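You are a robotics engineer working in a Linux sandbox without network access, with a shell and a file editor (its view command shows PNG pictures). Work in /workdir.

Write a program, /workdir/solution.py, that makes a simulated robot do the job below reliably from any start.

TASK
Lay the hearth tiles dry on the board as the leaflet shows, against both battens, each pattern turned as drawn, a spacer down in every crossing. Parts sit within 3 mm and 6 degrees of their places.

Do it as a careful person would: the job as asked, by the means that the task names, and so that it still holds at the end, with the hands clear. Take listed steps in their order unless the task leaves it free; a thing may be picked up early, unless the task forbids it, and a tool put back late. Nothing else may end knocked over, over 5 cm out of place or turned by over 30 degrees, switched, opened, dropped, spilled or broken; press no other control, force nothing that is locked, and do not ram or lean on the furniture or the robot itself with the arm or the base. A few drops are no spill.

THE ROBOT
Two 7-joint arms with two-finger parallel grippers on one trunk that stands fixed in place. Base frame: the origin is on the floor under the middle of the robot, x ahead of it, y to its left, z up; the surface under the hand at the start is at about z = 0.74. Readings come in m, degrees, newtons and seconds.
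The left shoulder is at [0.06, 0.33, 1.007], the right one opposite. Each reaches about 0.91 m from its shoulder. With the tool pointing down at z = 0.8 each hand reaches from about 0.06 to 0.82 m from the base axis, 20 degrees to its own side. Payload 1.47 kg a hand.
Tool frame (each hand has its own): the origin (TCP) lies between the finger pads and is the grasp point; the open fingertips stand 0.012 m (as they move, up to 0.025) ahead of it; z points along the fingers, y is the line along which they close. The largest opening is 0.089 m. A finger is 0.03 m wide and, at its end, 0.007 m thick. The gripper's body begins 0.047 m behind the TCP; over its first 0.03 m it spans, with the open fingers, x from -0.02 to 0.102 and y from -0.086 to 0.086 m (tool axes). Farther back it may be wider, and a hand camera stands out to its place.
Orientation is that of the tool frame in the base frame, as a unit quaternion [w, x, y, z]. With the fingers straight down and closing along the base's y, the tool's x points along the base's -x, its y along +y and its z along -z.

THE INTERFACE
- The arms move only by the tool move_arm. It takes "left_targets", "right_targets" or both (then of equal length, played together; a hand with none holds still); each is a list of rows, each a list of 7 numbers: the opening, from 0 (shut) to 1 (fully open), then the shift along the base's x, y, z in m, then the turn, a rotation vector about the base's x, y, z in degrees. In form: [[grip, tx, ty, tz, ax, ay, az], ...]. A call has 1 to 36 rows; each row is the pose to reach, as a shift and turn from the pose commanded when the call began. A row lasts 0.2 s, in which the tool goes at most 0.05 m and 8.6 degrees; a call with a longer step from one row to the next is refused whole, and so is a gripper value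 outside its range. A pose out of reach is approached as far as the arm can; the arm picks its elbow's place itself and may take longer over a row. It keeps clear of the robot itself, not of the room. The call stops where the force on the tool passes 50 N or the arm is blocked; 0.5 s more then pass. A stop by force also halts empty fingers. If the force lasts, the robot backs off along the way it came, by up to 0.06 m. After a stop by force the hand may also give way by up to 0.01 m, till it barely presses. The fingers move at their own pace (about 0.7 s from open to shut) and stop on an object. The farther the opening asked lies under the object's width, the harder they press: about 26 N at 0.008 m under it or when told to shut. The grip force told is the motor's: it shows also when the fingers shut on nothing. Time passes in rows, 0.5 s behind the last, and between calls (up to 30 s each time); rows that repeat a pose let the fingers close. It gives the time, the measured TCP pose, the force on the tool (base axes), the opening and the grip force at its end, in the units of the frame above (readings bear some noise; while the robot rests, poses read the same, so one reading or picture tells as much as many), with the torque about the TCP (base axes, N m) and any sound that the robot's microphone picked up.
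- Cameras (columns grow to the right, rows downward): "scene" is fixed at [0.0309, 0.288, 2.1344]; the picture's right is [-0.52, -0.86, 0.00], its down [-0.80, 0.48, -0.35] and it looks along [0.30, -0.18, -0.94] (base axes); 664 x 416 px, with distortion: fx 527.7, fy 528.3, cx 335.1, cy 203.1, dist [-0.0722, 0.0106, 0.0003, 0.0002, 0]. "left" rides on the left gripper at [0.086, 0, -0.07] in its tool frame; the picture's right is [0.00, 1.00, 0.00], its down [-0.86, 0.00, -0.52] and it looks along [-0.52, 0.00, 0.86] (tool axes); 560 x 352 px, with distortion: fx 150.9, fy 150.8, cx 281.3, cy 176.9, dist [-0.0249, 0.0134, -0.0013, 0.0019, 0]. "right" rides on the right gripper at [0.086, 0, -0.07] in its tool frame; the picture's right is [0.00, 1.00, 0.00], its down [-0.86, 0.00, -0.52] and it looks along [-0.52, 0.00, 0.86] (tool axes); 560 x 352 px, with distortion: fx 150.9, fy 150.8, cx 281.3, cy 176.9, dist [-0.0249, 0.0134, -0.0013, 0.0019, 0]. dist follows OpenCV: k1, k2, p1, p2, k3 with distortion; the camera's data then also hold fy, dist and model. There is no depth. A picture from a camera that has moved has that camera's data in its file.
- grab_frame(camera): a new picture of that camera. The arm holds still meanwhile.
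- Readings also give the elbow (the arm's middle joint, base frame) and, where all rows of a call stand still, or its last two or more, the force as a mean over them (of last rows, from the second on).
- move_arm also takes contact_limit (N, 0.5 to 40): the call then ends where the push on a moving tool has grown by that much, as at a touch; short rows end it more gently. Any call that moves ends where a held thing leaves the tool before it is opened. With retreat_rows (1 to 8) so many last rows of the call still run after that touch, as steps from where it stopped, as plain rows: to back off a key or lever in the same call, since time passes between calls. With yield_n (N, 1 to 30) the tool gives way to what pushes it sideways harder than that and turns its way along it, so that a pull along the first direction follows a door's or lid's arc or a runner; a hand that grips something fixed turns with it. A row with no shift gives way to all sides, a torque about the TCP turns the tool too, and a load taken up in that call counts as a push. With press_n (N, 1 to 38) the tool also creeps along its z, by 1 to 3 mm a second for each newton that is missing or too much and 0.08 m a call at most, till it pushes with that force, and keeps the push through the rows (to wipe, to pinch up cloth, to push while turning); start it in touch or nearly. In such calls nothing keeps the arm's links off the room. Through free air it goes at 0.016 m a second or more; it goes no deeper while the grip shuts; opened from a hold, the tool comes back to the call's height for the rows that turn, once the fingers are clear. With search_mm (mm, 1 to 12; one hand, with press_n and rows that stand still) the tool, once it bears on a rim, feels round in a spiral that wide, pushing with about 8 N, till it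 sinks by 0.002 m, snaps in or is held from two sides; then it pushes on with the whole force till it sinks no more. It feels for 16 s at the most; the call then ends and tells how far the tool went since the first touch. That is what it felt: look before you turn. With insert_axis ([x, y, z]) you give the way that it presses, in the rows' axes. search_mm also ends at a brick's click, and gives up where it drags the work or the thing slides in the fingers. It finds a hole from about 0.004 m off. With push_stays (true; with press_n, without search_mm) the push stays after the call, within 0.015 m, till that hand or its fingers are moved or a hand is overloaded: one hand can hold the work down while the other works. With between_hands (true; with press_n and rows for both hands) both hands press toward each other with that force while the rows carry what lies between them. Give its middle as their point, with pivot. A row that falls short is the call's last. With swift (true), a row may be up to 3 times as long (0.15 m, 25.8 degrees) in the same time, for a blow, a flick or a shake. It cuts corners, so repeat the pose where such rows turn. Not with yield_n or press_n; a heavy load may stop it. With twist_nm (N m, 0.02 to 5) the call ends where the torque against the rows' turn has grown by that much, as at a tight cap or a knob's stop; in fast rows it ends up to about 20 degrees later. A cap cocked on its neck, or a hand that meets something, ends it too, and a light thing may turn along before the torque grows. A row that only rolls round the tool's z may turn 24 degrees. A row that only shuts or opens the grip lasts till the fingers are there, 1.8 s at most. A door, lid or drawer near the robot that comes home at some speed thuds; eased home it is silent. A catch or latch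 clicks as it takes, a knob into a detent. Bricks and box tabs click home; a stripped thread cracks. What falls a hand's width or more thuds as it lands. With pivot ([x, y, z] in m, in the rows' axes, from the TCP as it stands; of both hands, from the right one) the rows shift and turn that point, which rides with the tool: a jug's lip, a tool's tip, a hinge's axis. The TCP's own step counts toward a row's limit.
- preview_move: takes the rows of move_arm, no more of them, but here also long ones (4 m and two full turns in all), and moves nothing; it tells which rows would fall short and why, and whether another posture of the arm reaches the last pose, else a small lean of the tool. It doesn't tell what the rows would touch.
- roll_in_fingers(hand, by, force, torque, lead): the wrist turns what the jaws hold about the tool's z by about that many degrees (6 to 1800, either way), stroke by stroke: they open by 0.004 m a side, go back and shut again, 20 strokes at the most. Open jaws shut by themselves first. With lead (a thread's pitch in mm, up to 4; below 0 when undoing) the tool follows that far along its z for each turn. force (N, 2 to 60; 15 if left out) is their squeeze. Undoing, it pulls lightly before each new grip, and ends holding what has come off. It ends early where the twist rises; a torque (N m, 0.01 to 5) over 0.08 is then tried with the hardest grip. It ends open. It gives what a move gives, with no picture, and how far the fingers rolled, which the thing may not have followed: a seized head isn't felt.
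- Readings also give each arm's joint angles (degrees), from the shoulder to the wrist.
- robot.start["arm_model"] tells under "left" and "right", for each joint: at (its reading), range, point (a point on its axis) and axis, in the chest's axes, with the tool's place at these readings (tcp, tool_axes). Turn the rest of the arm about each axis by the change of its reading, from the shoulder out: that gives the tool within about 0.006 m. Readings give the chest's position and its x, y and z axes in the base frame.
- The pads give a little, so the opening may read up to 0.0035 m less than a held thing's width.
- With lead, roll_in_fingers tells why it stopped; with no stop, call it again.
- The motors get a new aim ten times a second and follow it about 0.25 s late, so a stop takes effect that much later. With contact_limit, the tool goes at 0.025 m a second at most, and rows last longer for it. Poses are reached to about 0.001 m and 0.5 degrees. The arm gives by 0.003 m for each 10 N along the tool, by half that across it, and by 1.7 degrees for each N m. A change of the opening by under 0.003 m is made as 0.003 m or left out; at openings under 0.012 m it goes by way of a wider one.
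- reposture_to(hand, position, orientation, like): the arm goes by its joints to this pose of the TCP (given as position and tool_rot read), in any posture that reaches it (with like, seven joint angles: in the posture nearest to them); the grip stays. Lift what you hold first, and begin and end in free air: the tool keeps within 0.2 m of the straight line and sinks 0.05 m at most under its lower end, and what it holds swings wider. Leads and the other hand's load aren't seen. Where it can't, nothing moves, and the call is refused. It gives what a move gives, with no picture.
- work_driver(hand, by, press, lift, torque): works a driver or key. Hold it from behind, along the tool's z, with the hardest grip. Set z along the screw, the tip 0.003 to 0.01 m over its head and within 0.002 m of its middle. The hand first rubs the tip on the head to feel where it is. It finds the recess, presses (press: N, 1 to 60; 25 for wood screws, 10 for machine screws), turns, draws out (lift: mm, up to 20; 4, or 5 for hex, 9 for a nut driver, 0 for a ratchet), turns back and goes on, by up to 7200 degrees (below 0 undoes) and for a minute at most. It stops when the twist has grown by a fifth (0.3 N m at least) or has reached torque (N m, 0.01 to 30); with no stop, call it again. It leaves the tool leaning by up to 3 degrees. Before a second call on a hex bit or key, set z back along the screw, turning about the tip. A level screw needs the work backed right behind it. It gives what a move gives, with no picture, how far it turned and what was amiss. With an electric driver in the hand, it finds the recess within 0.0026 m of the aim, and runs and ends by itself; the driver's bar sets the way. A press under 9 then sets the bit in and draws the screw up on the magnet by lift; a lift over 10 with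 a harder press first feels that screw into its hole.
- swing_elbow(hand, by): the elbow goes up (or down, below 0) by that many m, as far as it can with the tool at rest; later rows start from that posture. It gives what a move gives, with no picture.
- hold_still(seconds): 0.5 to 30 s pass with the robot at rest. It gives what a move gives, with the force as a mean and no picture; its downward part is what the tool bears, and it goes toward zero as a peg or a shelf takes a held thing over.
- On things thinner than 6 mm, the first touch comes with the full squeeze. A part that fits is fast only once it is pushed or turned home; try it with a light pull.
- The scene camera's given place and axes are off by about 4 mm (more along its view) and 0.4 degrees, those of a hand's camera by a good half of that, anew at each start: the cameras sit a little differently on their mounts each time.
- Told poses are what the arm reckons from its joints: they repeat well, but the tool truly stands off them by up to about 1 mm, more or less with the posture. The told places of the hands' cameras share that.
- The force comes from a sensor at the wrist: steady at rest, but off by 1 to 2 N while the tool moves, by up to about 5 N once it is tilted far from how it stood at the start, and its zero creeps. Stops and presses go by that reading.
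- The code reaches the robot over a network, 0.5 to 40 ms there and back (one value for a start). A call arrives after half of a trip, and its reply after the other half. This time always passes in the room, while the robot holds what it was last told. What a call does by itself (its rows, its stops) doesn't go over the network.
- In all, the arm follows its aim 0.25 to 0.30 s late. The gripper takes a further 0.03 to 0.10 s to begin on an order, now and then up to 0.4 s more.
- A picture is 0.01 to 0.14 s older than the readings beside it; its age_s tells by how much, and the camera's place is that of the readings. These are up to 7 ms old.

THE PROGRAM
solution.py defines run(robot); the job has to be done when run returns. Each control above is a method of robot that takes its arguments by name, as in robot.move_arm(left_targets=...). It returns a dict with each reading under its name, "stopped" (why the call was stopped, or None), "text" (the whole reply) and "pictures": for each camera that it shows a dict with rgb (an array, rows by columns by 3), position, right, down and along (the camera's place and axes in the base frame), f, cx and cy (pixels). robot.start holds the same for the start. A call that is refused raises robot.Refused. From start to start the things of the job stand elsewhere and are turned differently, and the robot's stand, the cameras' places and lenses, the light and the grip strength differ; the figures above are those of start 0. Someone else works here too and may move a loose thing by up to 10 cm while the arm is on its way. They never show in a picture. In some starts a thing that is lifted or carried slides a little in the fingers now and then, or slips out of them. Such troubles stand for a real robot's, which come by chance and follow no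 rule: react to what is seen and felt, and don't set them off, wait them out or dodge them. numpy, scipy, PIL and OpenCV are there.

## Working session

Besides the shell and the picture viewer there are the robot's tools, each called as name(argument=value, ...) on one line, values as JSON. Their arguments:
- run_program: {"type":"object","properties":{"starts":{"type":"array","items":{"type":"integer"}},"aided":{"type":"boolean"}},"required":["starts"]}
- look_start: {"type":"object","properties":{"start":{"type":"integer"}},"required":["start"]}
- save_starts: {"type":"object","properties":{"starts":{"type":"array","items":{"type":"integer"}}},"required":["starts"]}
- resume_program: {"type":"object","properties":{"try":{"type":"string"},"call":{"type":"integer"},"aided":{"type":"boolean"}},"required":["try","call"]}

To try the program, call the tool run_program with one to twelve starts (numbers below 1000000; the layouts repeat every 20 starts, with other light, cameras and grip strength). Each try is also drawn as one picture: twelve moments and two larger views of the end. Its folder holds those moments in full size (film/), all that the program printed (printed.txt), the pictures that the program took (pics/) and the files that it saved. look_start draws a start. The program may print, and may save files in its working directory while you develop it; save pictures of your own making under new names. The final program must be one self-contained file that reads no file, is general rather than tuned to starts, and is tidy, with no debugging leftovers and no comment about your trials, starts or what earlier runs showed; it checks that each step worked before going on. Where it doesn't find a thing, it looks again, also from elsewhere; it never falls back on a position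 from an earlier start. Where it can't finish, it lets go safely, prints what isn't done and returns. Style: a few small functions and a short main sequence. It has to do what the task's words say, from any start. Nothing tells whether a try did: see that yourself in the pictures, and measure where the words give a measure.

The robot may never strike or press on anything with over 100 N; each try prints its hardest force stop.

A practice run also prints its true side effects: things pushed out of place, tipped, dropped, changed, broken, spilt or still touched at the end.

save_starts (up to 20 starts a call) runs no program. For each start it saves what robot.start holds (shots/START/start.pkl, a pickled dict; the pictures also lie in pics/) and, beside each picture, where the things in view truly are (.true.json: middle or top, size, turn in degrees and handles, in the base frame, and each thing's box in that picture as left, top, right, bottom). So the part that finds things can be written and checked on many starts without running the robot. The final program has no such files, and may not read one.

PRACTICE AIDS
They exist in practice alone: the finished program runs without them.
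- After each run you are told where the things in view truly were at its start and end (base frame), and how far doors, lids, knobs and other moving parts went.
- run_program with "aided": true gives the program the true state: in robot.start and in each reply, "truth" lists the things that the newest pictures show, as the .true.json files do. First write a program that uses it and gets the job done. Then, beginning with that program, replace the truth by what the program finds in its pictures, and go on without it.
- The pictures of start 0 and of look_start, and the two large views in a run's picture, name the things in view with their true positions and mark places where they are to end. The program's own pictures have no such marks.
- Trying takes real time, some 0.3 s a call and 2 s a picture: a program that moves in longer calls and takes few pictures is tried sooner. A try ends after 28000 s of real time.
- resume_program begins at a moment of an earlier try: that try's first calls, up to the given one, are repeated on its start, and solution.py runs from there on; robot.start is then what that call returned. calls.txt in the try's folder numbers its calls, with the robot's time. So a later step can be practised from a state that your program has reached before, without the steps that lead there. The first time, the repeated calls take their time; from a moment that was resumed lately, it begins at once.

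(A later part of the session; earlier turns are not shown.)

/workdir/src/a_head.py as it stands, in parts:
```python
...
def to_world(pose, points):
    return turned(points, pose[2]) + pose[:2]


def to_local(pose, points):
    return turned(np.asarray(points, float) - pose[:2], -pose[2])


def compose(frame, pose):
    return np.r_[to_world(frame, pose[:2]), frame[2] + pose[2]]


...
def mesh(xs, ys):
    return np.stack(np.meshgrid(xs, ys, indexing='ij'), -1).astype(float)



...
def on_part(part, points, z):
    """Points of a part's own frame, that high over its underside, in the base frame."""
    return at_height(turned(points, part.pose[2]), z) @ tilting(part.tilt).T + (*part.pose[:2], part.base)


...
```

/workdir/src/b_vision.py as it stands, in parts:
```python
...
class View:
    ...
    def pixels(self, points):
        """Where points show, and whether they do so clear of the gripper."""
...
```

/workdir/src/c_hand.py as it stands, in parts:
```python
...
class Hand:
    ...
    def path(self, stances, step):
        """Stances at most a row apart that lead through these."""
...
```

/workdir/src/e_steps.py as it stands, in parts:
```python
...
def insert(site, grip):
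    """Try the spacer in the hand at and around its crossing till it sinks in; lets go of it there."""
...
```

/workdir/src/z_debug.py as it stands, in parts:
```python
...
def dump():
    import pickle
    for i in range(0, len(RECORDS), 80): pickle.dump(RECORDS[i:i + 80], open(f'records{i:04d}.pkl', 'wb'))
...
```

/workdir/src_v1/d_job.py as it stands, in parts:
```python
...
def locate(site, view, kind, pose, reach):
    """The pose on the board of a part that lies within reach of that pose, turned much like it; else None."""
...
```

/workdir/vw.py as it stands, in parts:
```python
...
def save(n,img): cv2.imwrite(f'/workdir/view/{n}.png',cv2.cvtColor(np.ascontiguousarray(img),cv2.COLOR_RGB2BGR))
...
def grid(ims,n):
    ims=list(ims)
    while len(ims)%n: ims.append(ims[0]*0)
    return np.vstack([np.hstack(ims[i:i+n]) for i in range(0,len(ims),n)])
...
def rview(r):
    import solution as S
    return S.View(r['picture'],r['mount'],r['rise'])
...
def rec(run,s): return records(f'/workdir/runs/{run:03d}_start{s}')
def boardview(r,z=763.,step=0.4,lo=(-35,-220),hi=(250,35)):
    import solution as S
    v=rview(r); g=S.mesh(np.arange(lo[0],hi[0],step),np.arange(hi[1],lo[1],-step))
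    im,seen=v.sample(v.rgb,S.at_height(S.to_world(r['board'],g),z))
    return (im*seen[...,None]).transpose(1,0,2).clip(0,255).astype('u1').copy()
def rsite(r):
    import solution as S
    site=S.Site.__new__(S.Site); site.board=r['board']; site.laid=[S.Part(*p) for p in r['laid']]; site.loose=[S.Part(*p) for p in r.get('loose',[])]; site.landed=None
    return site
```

View /workdir/runs/024_start4/film.png

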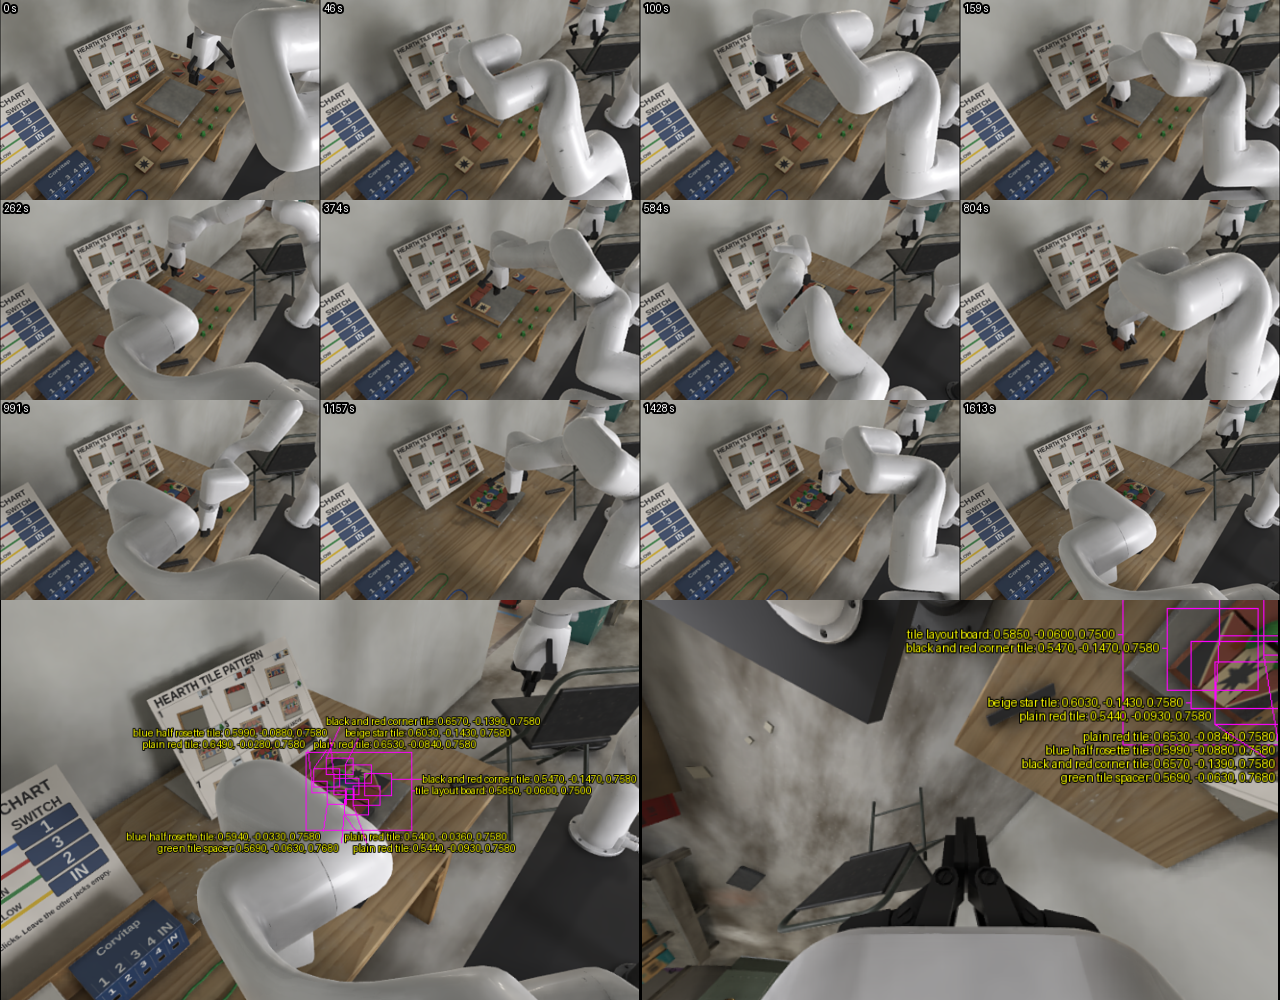

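```bash
cd /workdir && for s in 10 17; do echo == $s; cat runs/024_start$s/log.txt | cut -c1-190 | grep -v "choice\|find_board\|crossing\|insert 0\|SEATED" | sed 's/np.float64//' | awk '!/LAID/ || !/true/' ; done
```

```text
== 10
[11] survey [349.55  30.56   4.51] {'corner': 4, 'red': 4, 'star': 2, 'blue': 2, 'strip': 2, 'spacer': 6}
[29] gauge left 0.30 [ 1.01  0.75  0.94 -0.09 -0.04  0.02] [348.92  28.55   4.58] 0.97
[48] gauge right 0.20 [-0.65  1.19  4.4  -0.03  0.12 -0.05] [349.26  28.33   4.41] 0.87
[65] survey [348.64  27.88   4.4 ] {'corner': 4, 'red': 4, 'star': 2, 'blue': 2, 'strip': 2, 'spacer': 6}
[65] corner [ 26. -26.   0.]
[90] red [ 81.3 -26.    0. ]
[115] red [136.6 -26.    0. ]
[146]   DRAG left red [-1.79 -0.09]
[148] corner [191.9 -26.  -90. ]
[176] star [ 26.  -81.3   0. ]
[191]   board right [-2.14  1.25 -0.11] 0.96 26
[195]   push right 0 0 0 from 16.60 0.00 0.11 STOPPED
[204]   board right [ 2.55 -1.37  0.04] 1.00 44
[204] blue [ 81.3 -81.3   0. ]
[229] blue [136.6 -81.3 180. ]
[243]   board left [1.52 0.   0.11] 0.88 34
[249]   board left [-0.11  1.73 -0.05] 1.00 44
[258]   DRAG left blue [-1.05 -1.24]
[260] star [191.9 -81.3   0. ]
[290]   DRAG left star [ 0.55 -1.76]
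[292] spacer [ 53.65 -53.65   0.  ]
[321]   insert 7 (-0.8, 0.7) 0.10
[329] spacer [108.95 -53.65   0.  ]
[411] survey [348.63  27.99   4.41] {'corner': 2, 'red': 2, 'star': 0, 'blue': 0, 'strip': 2, 'spacer': 5}
[492] survey [348.38  28.4    4.42] {'corner': 2, 'red': 2, 'star': 0, 'blue': 0, 'strip': 2, 'spacer': 5}
[513]   insert 4 (0, -0.7) 0.50
[519] spacer [164.25 -53.65   0.  ]
[536]   insert 2 (-0.8, 0) 0.20
[542] corner [  26.  -136.6   90. ]
[557]   board right [-2.43  0.   -0.  ] 1.00 16
[572]   DRAG right corner [-1.75  1.2 ]
[577]   DRAG right corner [-1.75  1.2 ]
[579] red [  81.3 -136.6    0. ]
[586]   board right [0.66 3.12 0.03] 0.98 53
[604] red [ 136.6 -136.6    0. ]
[629] corner [ 191.9 -136.6  180. ]
[658] spacer [  53.65 -108.95    0.  ]
[694]   insert 12 (0, -1.4) 0.50
[700] spacer [ 108.95 -108.95    0.  ]
[725]   insert 6 (0.8, -0.7) 0.50
[731] spacer [ 164.25 -108.95    0.  ]
[740]   board right [-0.19  1.15 -0.14] 0.74 42
[748]   board right [ 0.32  0.   -0.12] 0.78 32
[750] strip [  53.5 -171.8    0. ]
[764]   board right [-1.74 -0.03  0.43] 0.97 39
[768]   push right 0 0 0 from 6.28 -1.20 0.68 
[774]   push right 1 180 0 from 21.02 -0.00 0.69 
[776]   LAID [2.37 5.31] 0.00 0.78 
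[782]   push right 0 0 0 from 7.34 -0.00 0.67 
[784]   board right [-0.33 -1.82  0.14] 1.00 23
[788]   push right 1 180 0 from 20.44 -1.20 0.68 
[790]   LAID [1.06 0.37] 1.20 0.77 
[790] strip [ 162.  -171.8    0. ]
[804]   board right [ 2.06  0.73 -0.06] 0.85 40
[808]   push right 0 180 6 from 8.41 1.20 0.59 
[816]   board right [-2.87  1.57 -0.06] 1.00 54
[816]   LAID [-15.49  -0.23] 0.00 0.75 
[818]   board right [ 2.02 -1.77  0.03] 1.00 44
[822]   push right 0 180 0 from 0.16 1.20 0.61 
[828]   push right 1 180 0 from 1.82 1.20 0.68 
[830]   LAID [1.35 1.27] 1.20 0.58 
[832]   board right [-1.39 -2.24  0.2 ] 0.98 49
[832]   CHECK corner [-0.6   0.05] 0.00 0.34 true [0.1 0.4]
[834]   CHECK red [-0.55  0.65] 0.00 0.63 true [-0.7  0.8]
[836]   CHECK red [0.64 0.55] 0.00 0.58 true [ 0.5 -0. ]
[838]   CHECK corner [-0.6   0.05] 0.00 0.38 true [-1.4  0.4]
[840]   CHECK star [-0.6   0.05] 1.20 0.25 true [-0.6 -0.7]
[842]   CHECK blue [0.05 0.6 ] 0.00 0.40 true [-0.4  0.6]
[844]   CHECK blue [0.64 0.55] 0.00 0.42 true [0.7 0.8]
[846]   CHECK star [-0.51  1.24] 0.00 0.23 true [-1.1  1.3]
[848]   CHECK spacer [-1.61 -1.38] 3.60 0.52 true [-1.2  0.1]
[850]   CHECK spacer [-0.37 -0.87] 3.60 0.49 true [-0.1  0.3]
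[852]   CHECK spacer [-1.01 -1.43] 3.60 0.52 true [-1.9 -0.3]
[854]   CHECK corner [-0.05 -0.6 ] 0.00 0.35 true [-0.3  0.2]
[856]   CHECK red [ 0.6  -0.05] 0.00 0.57 true [-0.2  0.5]
[858]   CHECK red [ 0.6  -0.05] 0.00 0.53 true [-0.  -0.2]
[860]   CHECK corner [0.05 0.6 ] 0.00 0.31 true [-0.9  0.1]
[862]   CHECK spacer [-0.92 -0.23] 6.00 0.51 
[864]   CHECK spacer [-0.32 -0.28] 3.60 0.48 
[866]   CHECK spacer [ 1.47 -0.42] 3.60 0.47 
[868]   CHECK strip [0. 0.] inf 0.47 
[870]   CHECK strip [1.62 0.83] 1.20 0.58 
[870] AMISS [Part(kind='strip', pose=array([  53.5, -171.8,    0. ]), base=752.0, tilt=(0.0, 0.0))]
== 17
[11] survey [696.91  90.42 265.29] {'corner': 4, 'red': 4, 'star': 2, 'blue': 2, 'strip': 2, 'spacer': 6}
[29] gauge left 0.50 [ 2.19  1.14  5.42  0.2  -0.04  0.02] [701.79  91.47 265.64] 0.96
[48] gauge right 0.60 [-1.17  0.76 -7.32  0.06 -0.42 -0.05] [702.27  91.93 265.53] 0.99
[65] survey [702.21  92.42 265.53] {'corner': 4, 'red': 4, 'star': 2, 'blue': 2, 'strip': 2, 'spacer': 6}
[65] corner [ 26. -26.   0.]
[80]   board left [ 1.71  0.   -0.08] 0.82 35
[92] red [ 81.3 -26.    0. ]
[98] STOP stopped in row 7 (left hand): the held thing left the tool; the commanded pose is now the measured one
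[98] TROUBLE the left hand did not get through
[105]   lies [(0.65, [510.0, 166.0, 36.0], 739, [6.0, 9.0]), (0.83, [503.0, 176.0, 36.0], 739, [-4.0, 1.0])] [('plain red', [509, 166, 745], -145.0, 0)]
[113] STOP stopped in row 15 (left hand): the held thing left the tool; the commanded pose is now the measured one
[113] TROUBLE the left hand did not get through
[120]   lies [(0.66, [626.0, 33.0, 5.0], 761, [23.0, -12.0]), (0.78, [651.0, 49.0, 40.0], 755, [-5.0, 3.0]), (0.78, [650.0, 50.0, 41.0], 755, [-4.0, 3.0])] [('plain red', [624, 32, 764], -17
[126]   lies [(0.61, [625.0, 32.0, 3.0], 758, [1.0, -3.0]), (0.76, [650.0, 54.0, 40.0], 751, [2.0, -5.0]), (0.77, [617.0, 32.0, 2.0], 757, [6.0, -29.0])] [('plain red', [624, 32, 764], -178.
[134]   down 5.00 52.00
[142]   push left 0 180 -6 from 7.36 0.00 0.22 
[150] red [136.6 -26.    0. ]
[176] corner [191.9 -26.  -90. ]
[203] star [ 26.  -81.3   0. ]
[214]   UNFOLD left [168.3, -51.9, -130.6, 91.5, -44.8, 58.3, -42.7]
[230] blue [ 81.3 -81.3   0. ]
[255] blue [136.6 -81.3 180. ]
[255]   UNFOLD right [132.5, 42.3, -157.0, 146.0, 15.9, 74.5, -154.6]
[285] star [191.9 -81.3   0. ]
[292]   BOARD not seen 42
[313] spacer [ 53.65 -53.65   0.  ]
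[332] spacer [108.95 -53.65   0.  ]
[351] spacer [164.25 -53.65   0.  ]
[370] corner [  26.  -136.6   90. ]
[379] STOP stopped in row 10 (left hand): the held thing left the tool; the commanded pose is now the measured one
[379] TROUBLE the left hand did not get through
[386]   lies [(0.27, [543.0, 69.0, 355.0], 753, [-1.0, 0.0]), (0.54, [527.0, 59.0, 355.0], 754, [9.0, 13.0]), (0.62, [544.0, 105.0, 129.0], 751, [-3.0, -3.0])] [('black and', [542, 69, 758],
[411] red [  81.3 -136.6    0. ]
[432]   UNFOLD right [-111.6, -39.6, 136.3, 102.2, 33.6, 52.0, -165.7]
[442] red [ 136.6 -136.6    0. ]
[469] corner [ 191.9 -136.6  180. ]
[495] spacer [  53.65 -108.95    0.  ]
[502] STOP stopped in row 6 (left hand): the held thing left the tool; the commanded pose is now the measured one
[502] TROUBLE the left hand did not get through
[508]   lies [] [('green til', [439, 86, 753], -112.0, 0)]
[508] TROUBLE the spacer part that slipped is not to be seen
[525] survey [702.53  92.07 265.52] {'corner': 0, 'red': 0, 'star': 0, 'blue': 0, 'strip': 2, 'spacer': 3}
[534]   board left [ 0.56 -1.39  0.04] 0.78 46
[544] spacer [ 108.95 -108.95    0.  ]
[563] spacer [ 164.25 -108.95    0.  ]
[580]   insert 1 (0.8, 0) 0.80
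[586] strip [  53.5 -171.8    0. ]
[613]   LAID [-0.52 -2.62] 0.00 0.46 
[629]   LAID [ 0.08 -2.58] 0.00 0.49 
[645]   LAID [ 0.08 -2.53] 0.00 0.47 
[661]   LAID [-0.52 -2.62] 0.00 0.46 
[661] TROUBLE the strip part does not go home
[677]   LAID [ 0.17 -3.17] 0.00 0.48 
[693]   LAID [ 0.77 -3.17] 0.00 0.49 
[709]   LAID [-0.52 -2.58] 0.00 0.46 
[725]   LAID [ 0.17 -3.17] 0.00 0.48 
[725] TROUBLE the strip part does not go home
[741]   LAID [-0.48 -2.67] 0.00 0.51 
[757]   LAID [-0.52 -2.62] 0.00 0.48 
[773]   LAID [-0.52 -2.62] 0.00 0.47 
[789]   LAID [-0.47 -2.67] 0.00 0.45 
[789] TROUBLE the strip part does not go home
[805]   LAID [-0.47 -2.62] 0.00 0.46 
[821]   LAID [ 0.17 -3.22] 0.00 0.48 
[837]   LAID [ 0.12 -3.13] 0.00 0.47 
[853]   LAID [ 0.07 -3.13] 0.00 0.49 
[853] TROUBLE the strip part does not go home
[869]   LAID [-0.47 -2.62] 0.00 0.48 
[885]   LAID [-0.52 -2.58] 0.00 0.50 
[901]   LAID [-0.52 -2.58] 0.00 0.44 
[917]   LAID [-0.52 -2.62] 0.00 0.47 
[917] TROUBLE the strip part does not go home
[933]   LAID [-0.52 -2.57] 0.00 0.50 
[949]   LAID [ 0.12 -3.13] 0.00 0.50 
[965]   LAID [-0.48 -2.62] 0.00 0.48 
[981]   LAID [ 0.08 -2.58] 0.00 0.51 
[981] TROUBLE the strip part does not go home
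[981] GAVE UP the strip part does not go home
```

```bash
cd /workdir && cat > /tmp/v.py <<'E'
import sys; sys.path.insert(0,'/workdir')
import vw, numpy as np, cv2, solution as S
ims=[]
for s in (4,10,17):
    R=vw.rec(24,s)
    for r in [r for r in R if r['label']=='end'][:1]+[r for r in R if r['kind']=='strip' and r['label']=='landed'][2:3]:
        im=vw.boardview(r,766.,0.45)
        # outline of nominal strips
        for x0,x1 in ((0,107),(108.5,215.5)):
            p=lambda x,y:(int((x+35)/.45),int((35-y)/.45))
            cv2.rectangle(im,p(x0,-162.8),p(x1,-180.8),(255,255,0),1)
        ims.append((im.astype('f4')/255)**0.7*255)
vw.save('x',vw.grid([i.astype('u1') for i in ims],2))
E
python /tmp/v.py
```

```text
(no output)
```

View /workdir/view/x.png

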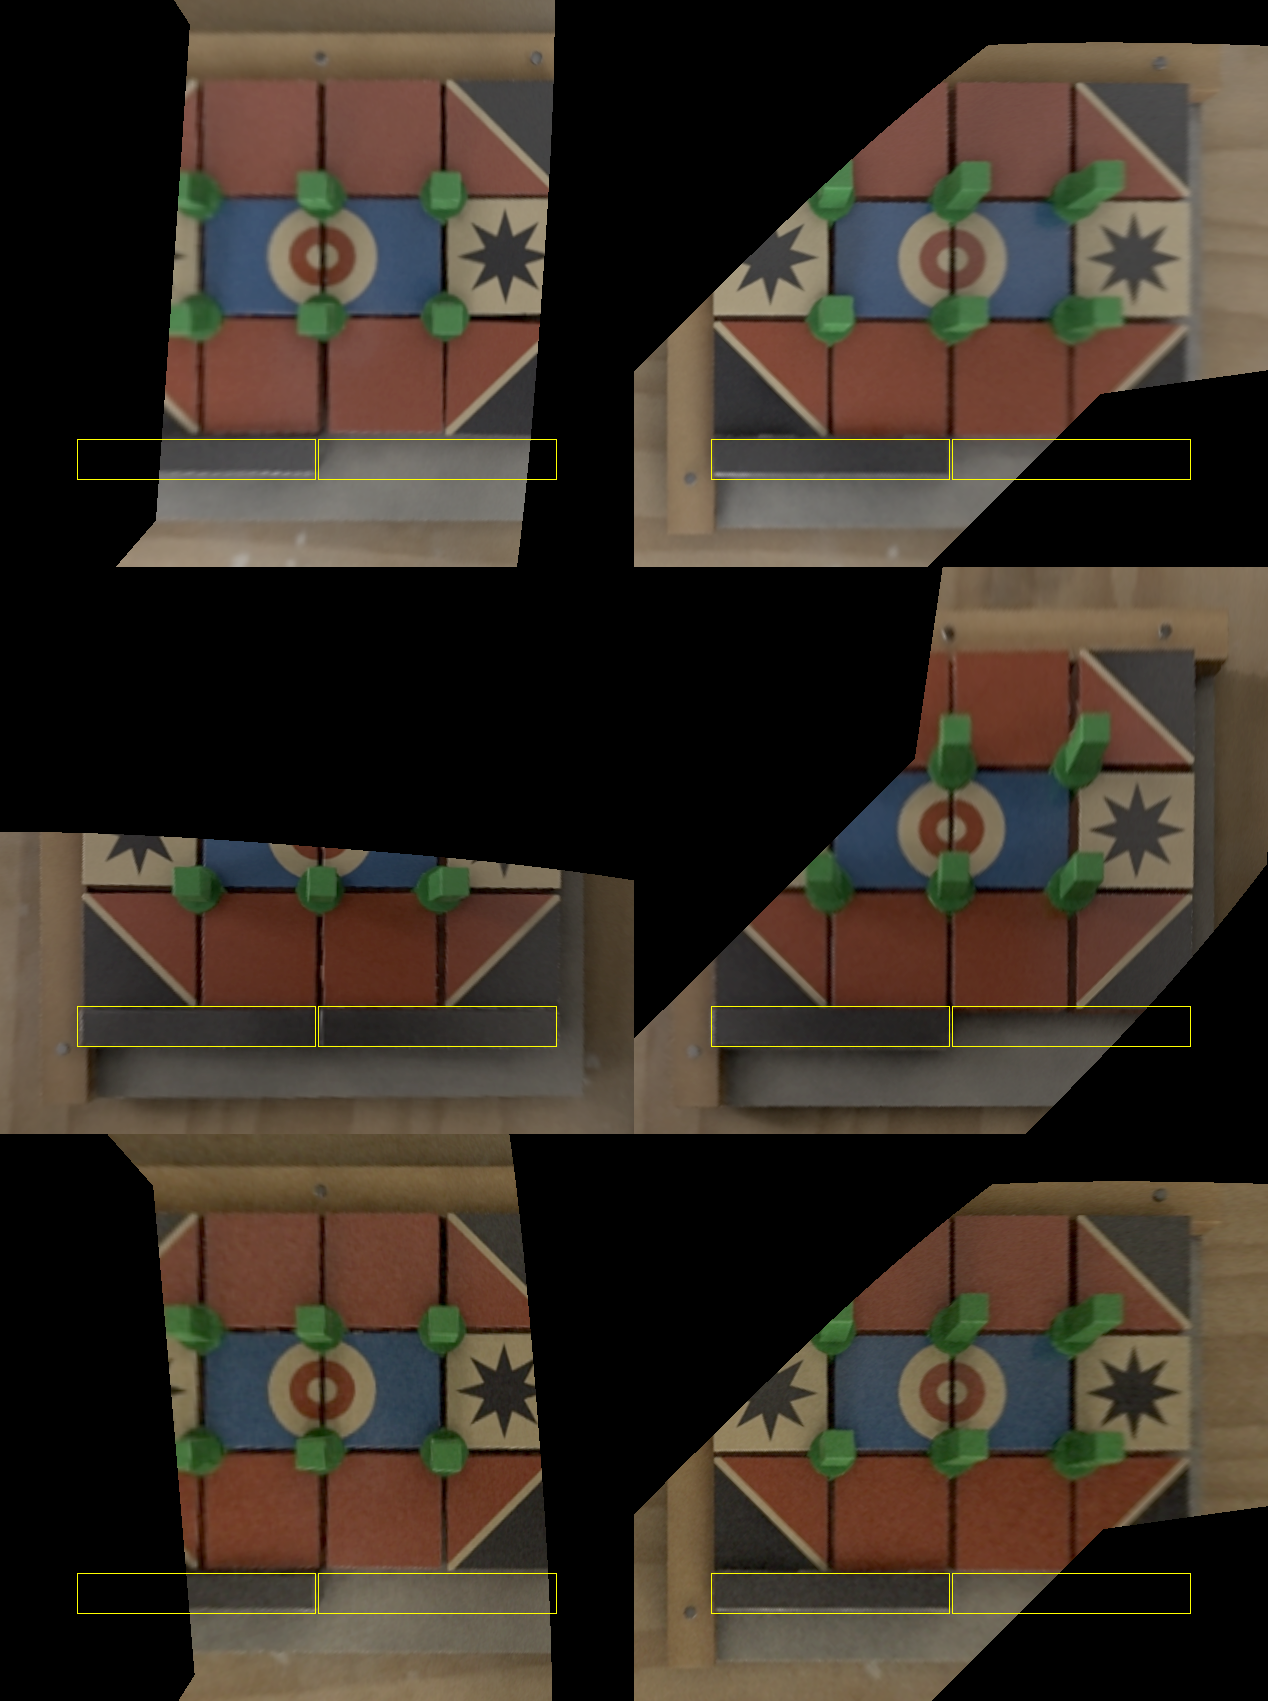

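```bash
cd /workdir && cat > /tmp/v.py <<'E'
import sys; sys.path.insert(0,'/workdir')
import vw, numpy as np, cv2, solution as S
ims=[]
for s in (4,10,17):
    R=vw.rec(24,s)
    L=[r for r in R if r['kind']=='strip' and r['label'] in('landed',)][:4]
    for r in L:
        im=vw.boardview(r,766.,0.25,(-15,-215),(145,-150))
        im=((im.astype('f4')/255)**0.6*255).astype('u1')
        e=S.to_local(r['board'],vw.rview(r).eye[:2])
        cv2.putText(im,f"{s} eye {e.round()} {r['place']}",(5,15),0,0.45,(255,255,0))
        ims.append(im)
vw.save('x',vw.grid(ims,2))
E
python /tmp/v.py; ls runs/007_start0/pics | head -40; ls view
```

```text
a.png
a1.png
a10.png
a17.png
above.png
b.png
leaf.png
parts.png
s0_left.png
s0_right.png
s0_scene.png
sc0.png
sc12.png
sc18.png
sc6.png
x.pngls: cannot access 'runs/007_start0/pics': No such file or directory
```

View /workdir/view/x.png

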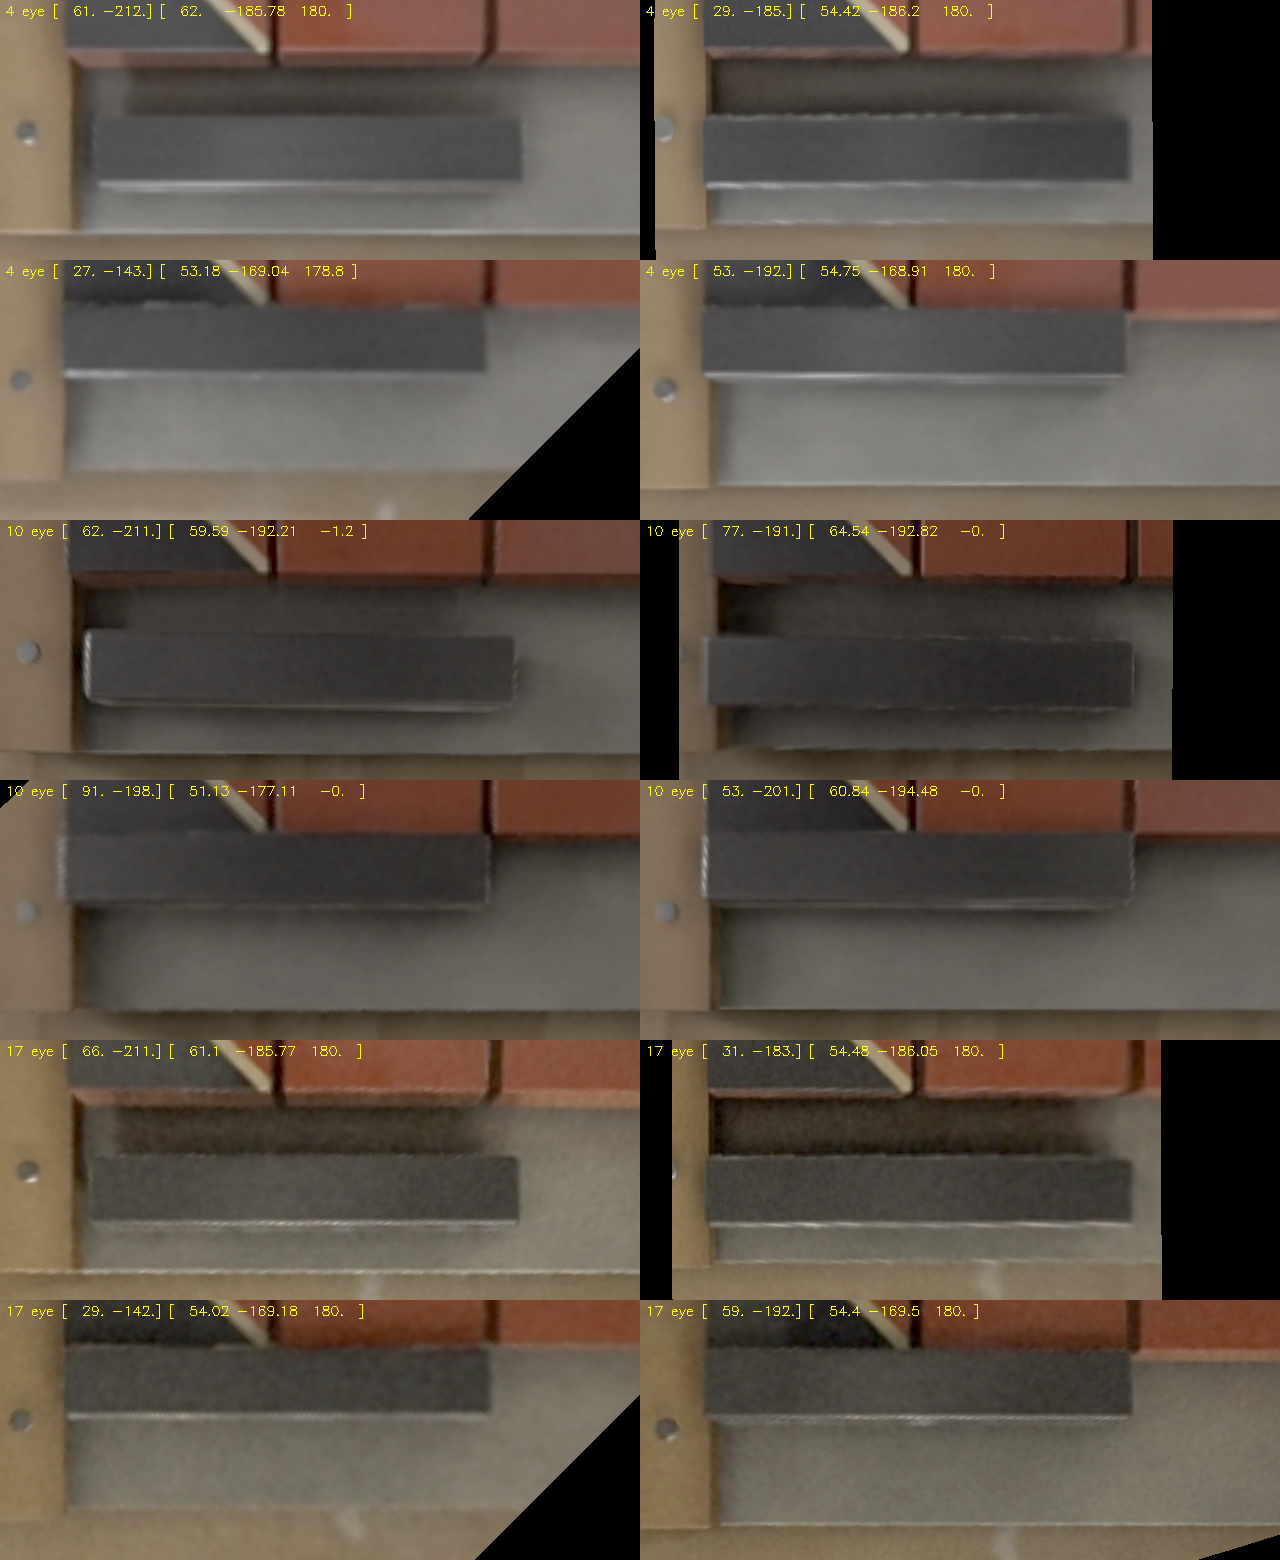

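```bash
cd /workdir && sed 's/np.float64//' runs/024_start10/log.txt | cut -c1-170 | awk -F'[][]' '$2>=65 && $2<=545' | grep -v "choice\|find_board"; cat > /tmp/v.py <<'E'
import sys; sys.path.insert(0,'/workdir')
import vw, numpy as np, cv2, solution as S
ims=[]
R=vw.rec(24,10)
for r in [r for r in R if r['label']=='crossing'][:4]:
    p=r['place'][:2]
    im=vw.boardview(r,763.,0.15,p-45,p+45)
    im=((im.astype('f4')/255)**0.6*255).astype('u1')
    cv2.putText(im,f"{r['call']} {r['hand']} {r['place']}",(5,15),0,0.45,(255,255,0))
    ims.append(im)
vw.save('x',vw.grid(ims,2))
E
python /tmp/v.py
```

```text
[65] survey [348.64  27.88   4.4 ] {'corner': 4, 'red': 4, 'star': 2, 'blue': 2, 'strip': 2, 'spacer': 6}
[65] corner [ 26. -26.   0.]
[90]   LAID [-0.69 -0.65] 0.00 0.31 true [-0.1  0.1]
[90] red [ 81.3 -26.    0. ]
[115]   LAID [-1.24  0.05] 0.00 0.52 true [-0.8  0.8]
[115] red [136.6 -26.    0. ]
[143]   LAID [-1.79  0.05] 0.00 0.57 true [-0.7  0.1]
[146]   DRAG left red [-1.79 -0.09]
[148]   LAID [-0.6  -0.05] 0.00 0.54 true [0.3 0. ]
[148] corner [191.9 -26.  -90. ]
[176]   LAID [-1.29  0.  ] 0.00 0.31 true [-1.6  0.6]
[176] star [ 26.  -81.3   0. ]
[191]   board right [-2.14  1.25 -0.11] 0.96 26
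[195]   push right 0 0 0 from 16.60 0.00 0.11 STOPPED
[204]   board right [ 2.55 -1.37  0.04] 1.00 44
[204]   LAID [-0.28 -1.38] 0.00 0.22 true [-0.6 -0.6]
[204] blue [ 81.3 -81.3   0. ]
[229]   LAID [0.23 0.69] 1.20 0.26 true [-0.3  1.6]
[229] blue [136.6 -81.3 180. ]
[243]   board left [1.52 0.   0.11] 0.88 34
[249]   board left [-0.11  1.73 -0.05] 1.00 44
[255]   LAID [-1.15 -1.15] 0.00 0.24 true [-1.4 -0.9]
[258]   DRAG left blue [-1.05 -1.24]
[260]   LAID [ 0.69 -0.69] 0.00 0.24 true [ 1.6 -0.2]
[260] star [191.9 -81.3   0. ]
[287]   LAID [ 0.41 -1.79] 0.00 0.20 true [-0.3 -0.7]
[290]   DRAG left star [ 0.55 -1.76]
[292]   LAID [-0.59  0.69] 0.00 0.18 true [-1.1  1.5]
[292] spacer [ 53.65 -53.65   0.  ]
[302]   crossing [-0.27  0.32] 0.13
[307]   insert 0 (0, 0) 9.20
[321]   insert 7 (-0.8, 0.7) 0.10
[329]   SEATED (array([-1.52, -0.18]), (3.6000000000000085)) 0.57 -0.50
[329] spacer [108.95 -53.65   0.  ]
[339]   crossing [-0.92 -0.23] 0.32
[343]   insert 0 (0, 0) 9.40
[391] TROUBLE the spacer does not go into its crossing
[411] survey [348.63  27.99   4.41] {'corner': 2, 'red': 2, 'star': 0, 'blue': 0, 'strip': 2, 'spacer': 5}
[420]   crossing [-1.2  0.1] 0.30
[424]   insert 0 (0, 0) 8.80
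[472] TROUBLE the spacer does not go into its crossing
[492] survey [348.38  28.4    4.42] {'corner': 2, 'red': 2, 'star': 0, 'blue': 0, 'strip': 2, 'spacer': 5}
[501]   crossing [-0.9   0.07] 0.24
[505]   insert 0 (0, 0) 9.60
[513]   insert 4 (0, -0.7) 0.50
[519]   SEATED (array([ 0.18, -1.52]), (3.6000000000000085)) 0.53 -0.50
[519] spacer [164.25 -53.65   0.  ]
[528]   crossing [ 0.28 -0.32] 0.04
[532]   insert 0 (0, 0) 9.20
[536]   insert 2 (-0.8, 0) 0.20
[542]   SEATED (array([-0.97, -0.83]), (3.6000000000000085)) 0.57 -0.50
[542] corner [  26.  -136.6   90. ]
```

View /workdir/view/x.png

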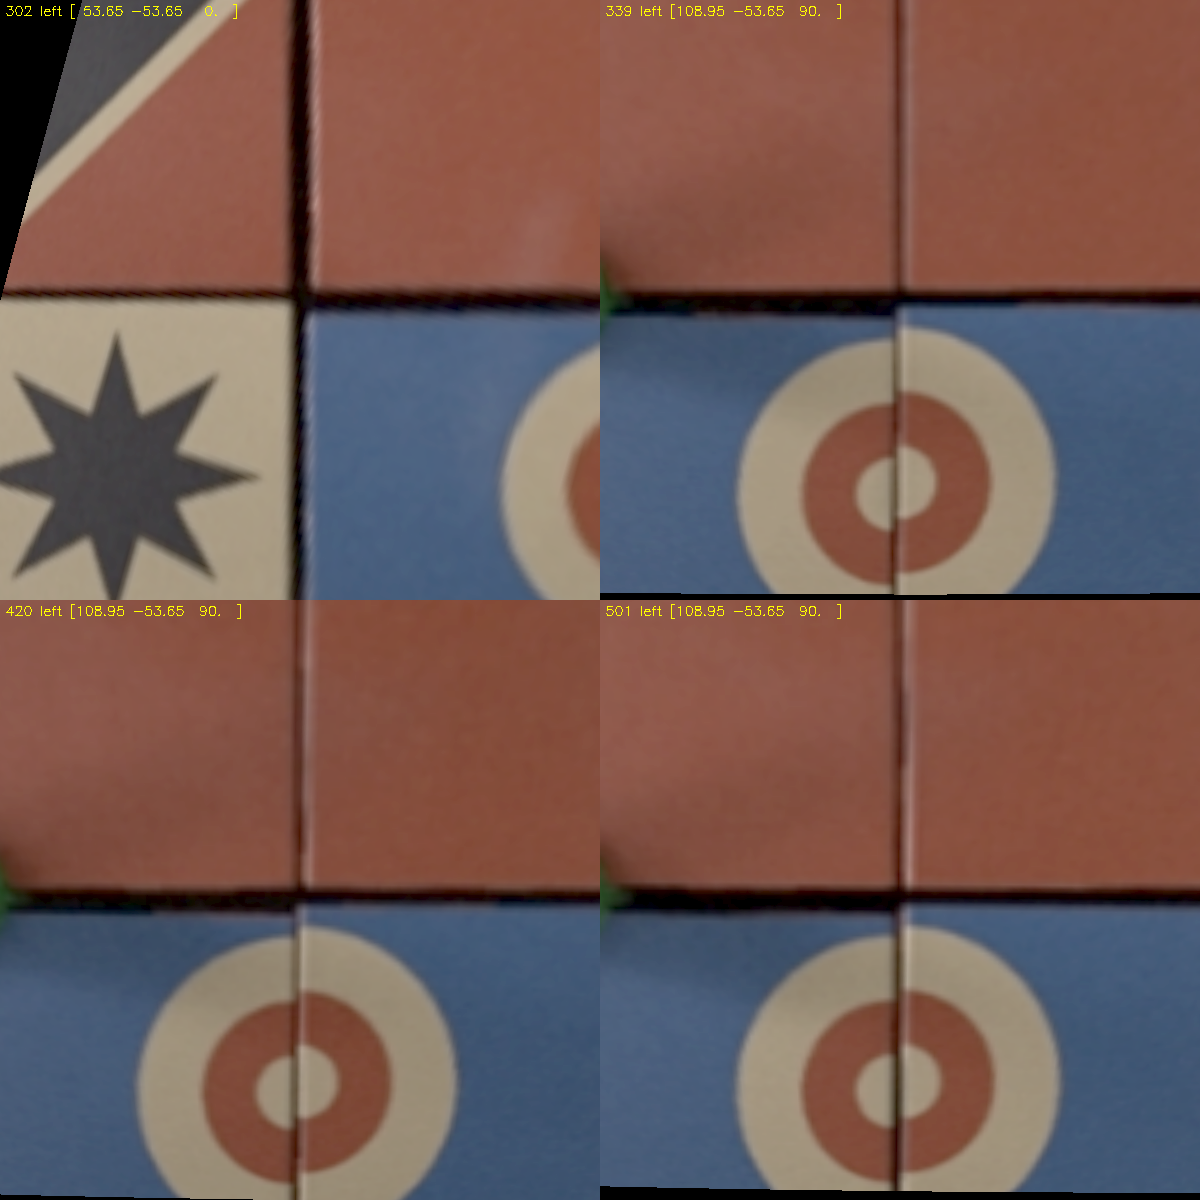

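```bash
cd /workdir && cat > t11.py <<'E'
import sys; sys.path.insert(0,'/workdir')
import vw, numpy as np, cv2, pickle, solution as S
S.log=lambda *a:None
out={}
for run,s in ((24,4),(24,10),(24,17)):
    R=vw.rec(run,s); rows=[]
    for r in R:
        if r['label'] not in('landed','crossing') or not r['truth'] or r['kind']=='strip': continue
        B=[t for t in r['truth'] if 'board' in t['name']]
        if not B: continue
        site=vw.rsite(r); v=vw.rview(r)
        T=[t for t in r['truth'] if 'board' not in t['name']]
        es=[]
        for p in site.laid:
            if p.kind not in('corner','star','blue'): continue
            w=S.compose(site.board,p.pose)
            if np.linalg.norm(w[:2]-v.eye[:2])>90: continue
            if not v.pixels(S.on_part(p._replace(pose=w),S.mesh([-26,26],[-26,26]),11))[1].all(): continue
            q=S.locate(site,v,p,5)
            if q is None: continue
            w=S.compose(site.board,q.pose)
            t=min(T,key=lambda t:np.linalg.norm(np.array(t['centre'][:2])*1000-w[:2]))
            e=w[:2]-np.array(t['centre'][:2])*1000
            if np.linalg.norm(e)<5: es.append(e)
        P=np.array([108,-80.])
        b=S.to_world(site.board,S.BOARD_MIDDLE)-np.array(B[0]['centre'][:2])*1000
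        rows.append((r['call'],r['hand'],r['stance'][3],b,site.board[2],np.mean(es,0) if es else np.full(2,np.nan),len(es),S.to_local(site.board,v.eye[:2])))
    out[s]=rows
    for h in('left','right'):
        X=[x for x in rows if x[1]==h]
        b=np.array([x[3] for x in X]); e=np.array([x[5] for x in X]); ok=~np.isnan(e[:,0])
        print(s,h,len(X),ok.sum(),'board',b.mean(0),b.std(0),'yaw sd',np.std([x[4] for x in X]).round(2),'tiles',e[ok].mean(0),e[ok].std(0),'diff',(b-e)[ok].mean(0),(b-e)[ok].std(0))
pickle.dump(out,open('/tmp/t11.pkl','wb'))
for x in out[10]: print(x[0],x[1],round(x[2]),x[3],x[5],x[6],x[7].round())
E
time python t11.py
```

```text
4 left 17 9 board [ 0.29 -0.02] [0.34 0.23] yaw sd 0.07 tiles [0.7  0.19] [0.75 0.77] diff [-0.65 -0.18] [0.78 0.72]
4 right 31 19 board [-0.24  0.49] [0.29 0.32] yaw sd 0.08 tiles [0.16 0.67] [0.58 0.51] diff [-0.48 -0.31] [0.59 0.5 ]
10 left 29 14 board [1.03 0.41] [0.28 0.34] yaw sd 0.07 tiles [0.17 1.48] [0.7  1.23] diff [ 0.96 -1.14] [0.83 1.22]
10 right 44 35 board [-0.27 -0.45] [0.59 0.62] yaw sd 0.07 tiles [-0.92  0.03] [0.75 0.98] diff [ 0.64 -0.58] [0.92 0.69]
17 left 26 13 board [-0.41 -1.28] [0.29 0.23] yaw sd 0.08 tiles [ 0.7  -0.86] [0.7  0.56] diff [-1.18 -0.37] [0.55 0.59]
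17 right 22 11 board [ 0.06 -0.52] [0.26 0.3 ] yaw sd 0.08 tiles [0.82 0.12] [0.18 0.33] diff [-0.84 -0.64] [0.12 0.39]
78 left 94 [0.68 0.25] [nan nan] 0 [ 41. -33.]
84 left 5 [0.6  0.18] [nan nan] 0 [ 28. -34.]
90 left 50 [0.88 0.38] [nan nan] 0 [ 17. -33.]
103 left 95 [1.44 0.41] [-1.62 -1.83] 1 [ 96. -31.]
109 left 5 [1.37 0.1 ] [nan nan] 0 [ 83. -33.]
115 left 50 [0.94 0.71] [nan nan] 0 [ 72. -34.]
131 left 94 [0.98 0.35] [nan nan] 0 [144. -40.]
137 left 4 [0.88 0.52] [nan nan] 0 [139. -40.]
143 left 50 [1.   0.42] [nan nan] 0 [128. -33.]
148 left 50 [1.08 0.7 ] [nan nan] 0 [129. -34.]
162 left -85 [1.14 1.03] [nan nan] 0 [209. -36.]
170 left 5 [0.97 0.53] [nan nan] 0 [194. -32.]
176 left 4 [0.72 0.65] [nan nan] 0 [181. -24.]
191 right 95 [-1.68  1.49] [nan nan] 0 [ 45. -86.]
198 right 4 [-1.68  0.47] [0.29 1.58] 1 [ 29. -88.]
204 right -41 [ 1.02 -0.62] [nan nan] 0 [ 17. -72.]
217 right 95 [-0.22 -0.78] [-2.6   1.58] 1 [ 92. -93.]
223 right -176 [-0.2  -0.97] [-1.61 -0.14] 2 [ 77. -94.]
229 right -131 [-0.45 -1.12] [-0.69 -0.68] 2 [ 87. -72.]
243 left 95 [ 1.22 -0.79] [-0.45  1.94] 1 [143. -94.]
249 left 20 [0.9  0.82] [nan nan] 0 [138. -96.]
255 left 5 [0.85 0.65] [-0.2   2.95] 1 [124. -79.]
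260 left 5 [0.76 0.52] [0.34 2.19] 1 [125. -77.]
274 left 169 [0.56 0.33] [nan nan] 0 [206. -89.]
281 left 64 [1.21 0.31] [nan nan] 0 [191. -86.]
287 left 49 [0.67 0.6 ] [1.54 0.37] 1 [182. -89.]
292 left 49 [1.47 0.91] [-0.18  3.8 ] 1 [181. -87.]
302 left -10 [1.6  0.04] [0.53 0.95] 1 [ 56. -52.]
326 left -11 [1.49 0.08] [0.62 1.03] 1 [ 56. -53.]
339 left 95 [1.11 0.71] [0.22 1.67] 2 [109. -52.]
420 left 94 [1.32 0.45] [0.36 1.7 ] 2 [108. -53.]
501 left 94 [0.93 0.24] [-0.   1.5] 2 [107. -51.]
517 left 95 [0.7  0.08] [-0.14  1.64] 2 [108. -51.]
528 left 5 [1.13 0.62] [0.62 1.51] 2 [165. -53.]
540 left 5 [1.19 0.23] [0.78 1.25] 2 [167. -51.]
557 right 94 [-1.24  0.04] [nan nan] 0 [  36. -149.]
563 right -176 [-1.18 -0.67] [-1.77  0.68] 1 [  21. -149.]
569 right -130 [-0.02 -1.36] [nan nan] 0 [  32. -127.]
574 right -131 [-0.55 -0.78] [nan nan] 0 [  36. -129.]
579 right -131 [-0.45 -0.62] [nan nan] 0 [  35. -129.]
592 right 95 [ 0.11 -0.85] [ 0.14 -0.33] 3 [  97. -140.]
598 right -176 [-1.33 -0.63] [-0.58 -0.61] 3 [  79. -143.]
604 right 139 [-0.35  0.72] [-0.91  0.62] 3 [  88. -145.]
617 right 94 [-0.16  0.63] [nan nan] 0 [ 145. -148.]
623 right -176 [0.06 0.25] [-2.13  0.89] 2 [ 132. -148.]
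629 right 140 [-0.74  0.02] [-2.1   0.51] 2 [ 144. -143.]
643 right -100 [ 0.19 -0.16] [nan nan] 0 [ 204. -147.]
650 right 65 [-0.31 -0.61] [-1.05  1.87] 2 [ 195. -140.]
658 right -41 [1.08 0.45] [nan nan] 0 [ 182. -129.]
666 right -85 [ 0.75 -0.48] [0.41 0.36] 1 [  53. -111.]
698 right -86 [ 0.37 -0.64] [ 0.03 -0.39] 1 [  53. -112.]
709 right -176 [ 0.37 -0.47] [-1.28 -0.45] 1 [ 105. -107.]
729 right -176 [ 0.47 -0.18] [-2.39  0.4 ] 1 [ 104. -108.]
740 right 94 [-0.02  0.66] [-1.85  2.49] 3 [ 164. -105.]
748 right 94 [0.13 0.44] [-2.07  2.62] 3 [ 164. -105.]
832 right -131 [-0.53 -1.65] [-0.24 -1.37] 3 [ 34. -15.]
834 right -131 [-0.52 -1.09] [-0.43 -0.88] 3 [ 89. -18.]
836 right -131 [-0.53 -0.85] [-0.46 -0.19] 2 [144. -17.]
838 right -131 [-0.03 -0.38] [-0.74 -0.26] 2 [199. -17.]
840 right -131 [-0.64 -0.68] [-0.77 -0.97] 2 [ 33. -73.]
842 right -131 [-0.59 -0.82] [-0.97 -0.9 ] 3 [ 89. -72.]
844 right -130 [-0.3  -0.71] [-0.92 -0.79] 3 [144. -73.]
846 right -131 [-0.4  -0.55] [-1.07 -0.46] 3 [199. -73.]
848 right -131 [-0.4  -1.16] [-0.33 -1.11] 3 [ 61. -43.]
850 right -131 [-0.2  -0.82] [-0.4  -0.38] 2 [116. -44.]
852 right -130 [-0.07 -0.73] [-0.31 -0.06] 2 [171. -44.]
854 right -130 [-0.21 -0.86] [-0.48 -0.12] 1 [  33. -126.]
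856 right -131 [-0.58 -0.76] [-1.34 -0.35] 2 [  89. -128.]
858 right -131 [-0.05 -0.82] [-1.1  -0.23] 1 [ 143. -127.]
860 right -131 [ 0.21 -0.5 ] [-0.5  -0.36] 2 [ 199. -128.]
862 right -131 [-0.76 -0.93] [-0.89 -0.93] 2 [ 61. -99.]
864 right -131 [-0.1  -0.28] [-0.57  0.25] 1 [ 116. -101.]
866 right -130 [ 0.08 -0.54] [-0.62 -0.67] 2 [171. -99.]
real	1m21.896s
user	1m20.642s
sys	0m0.390s
```

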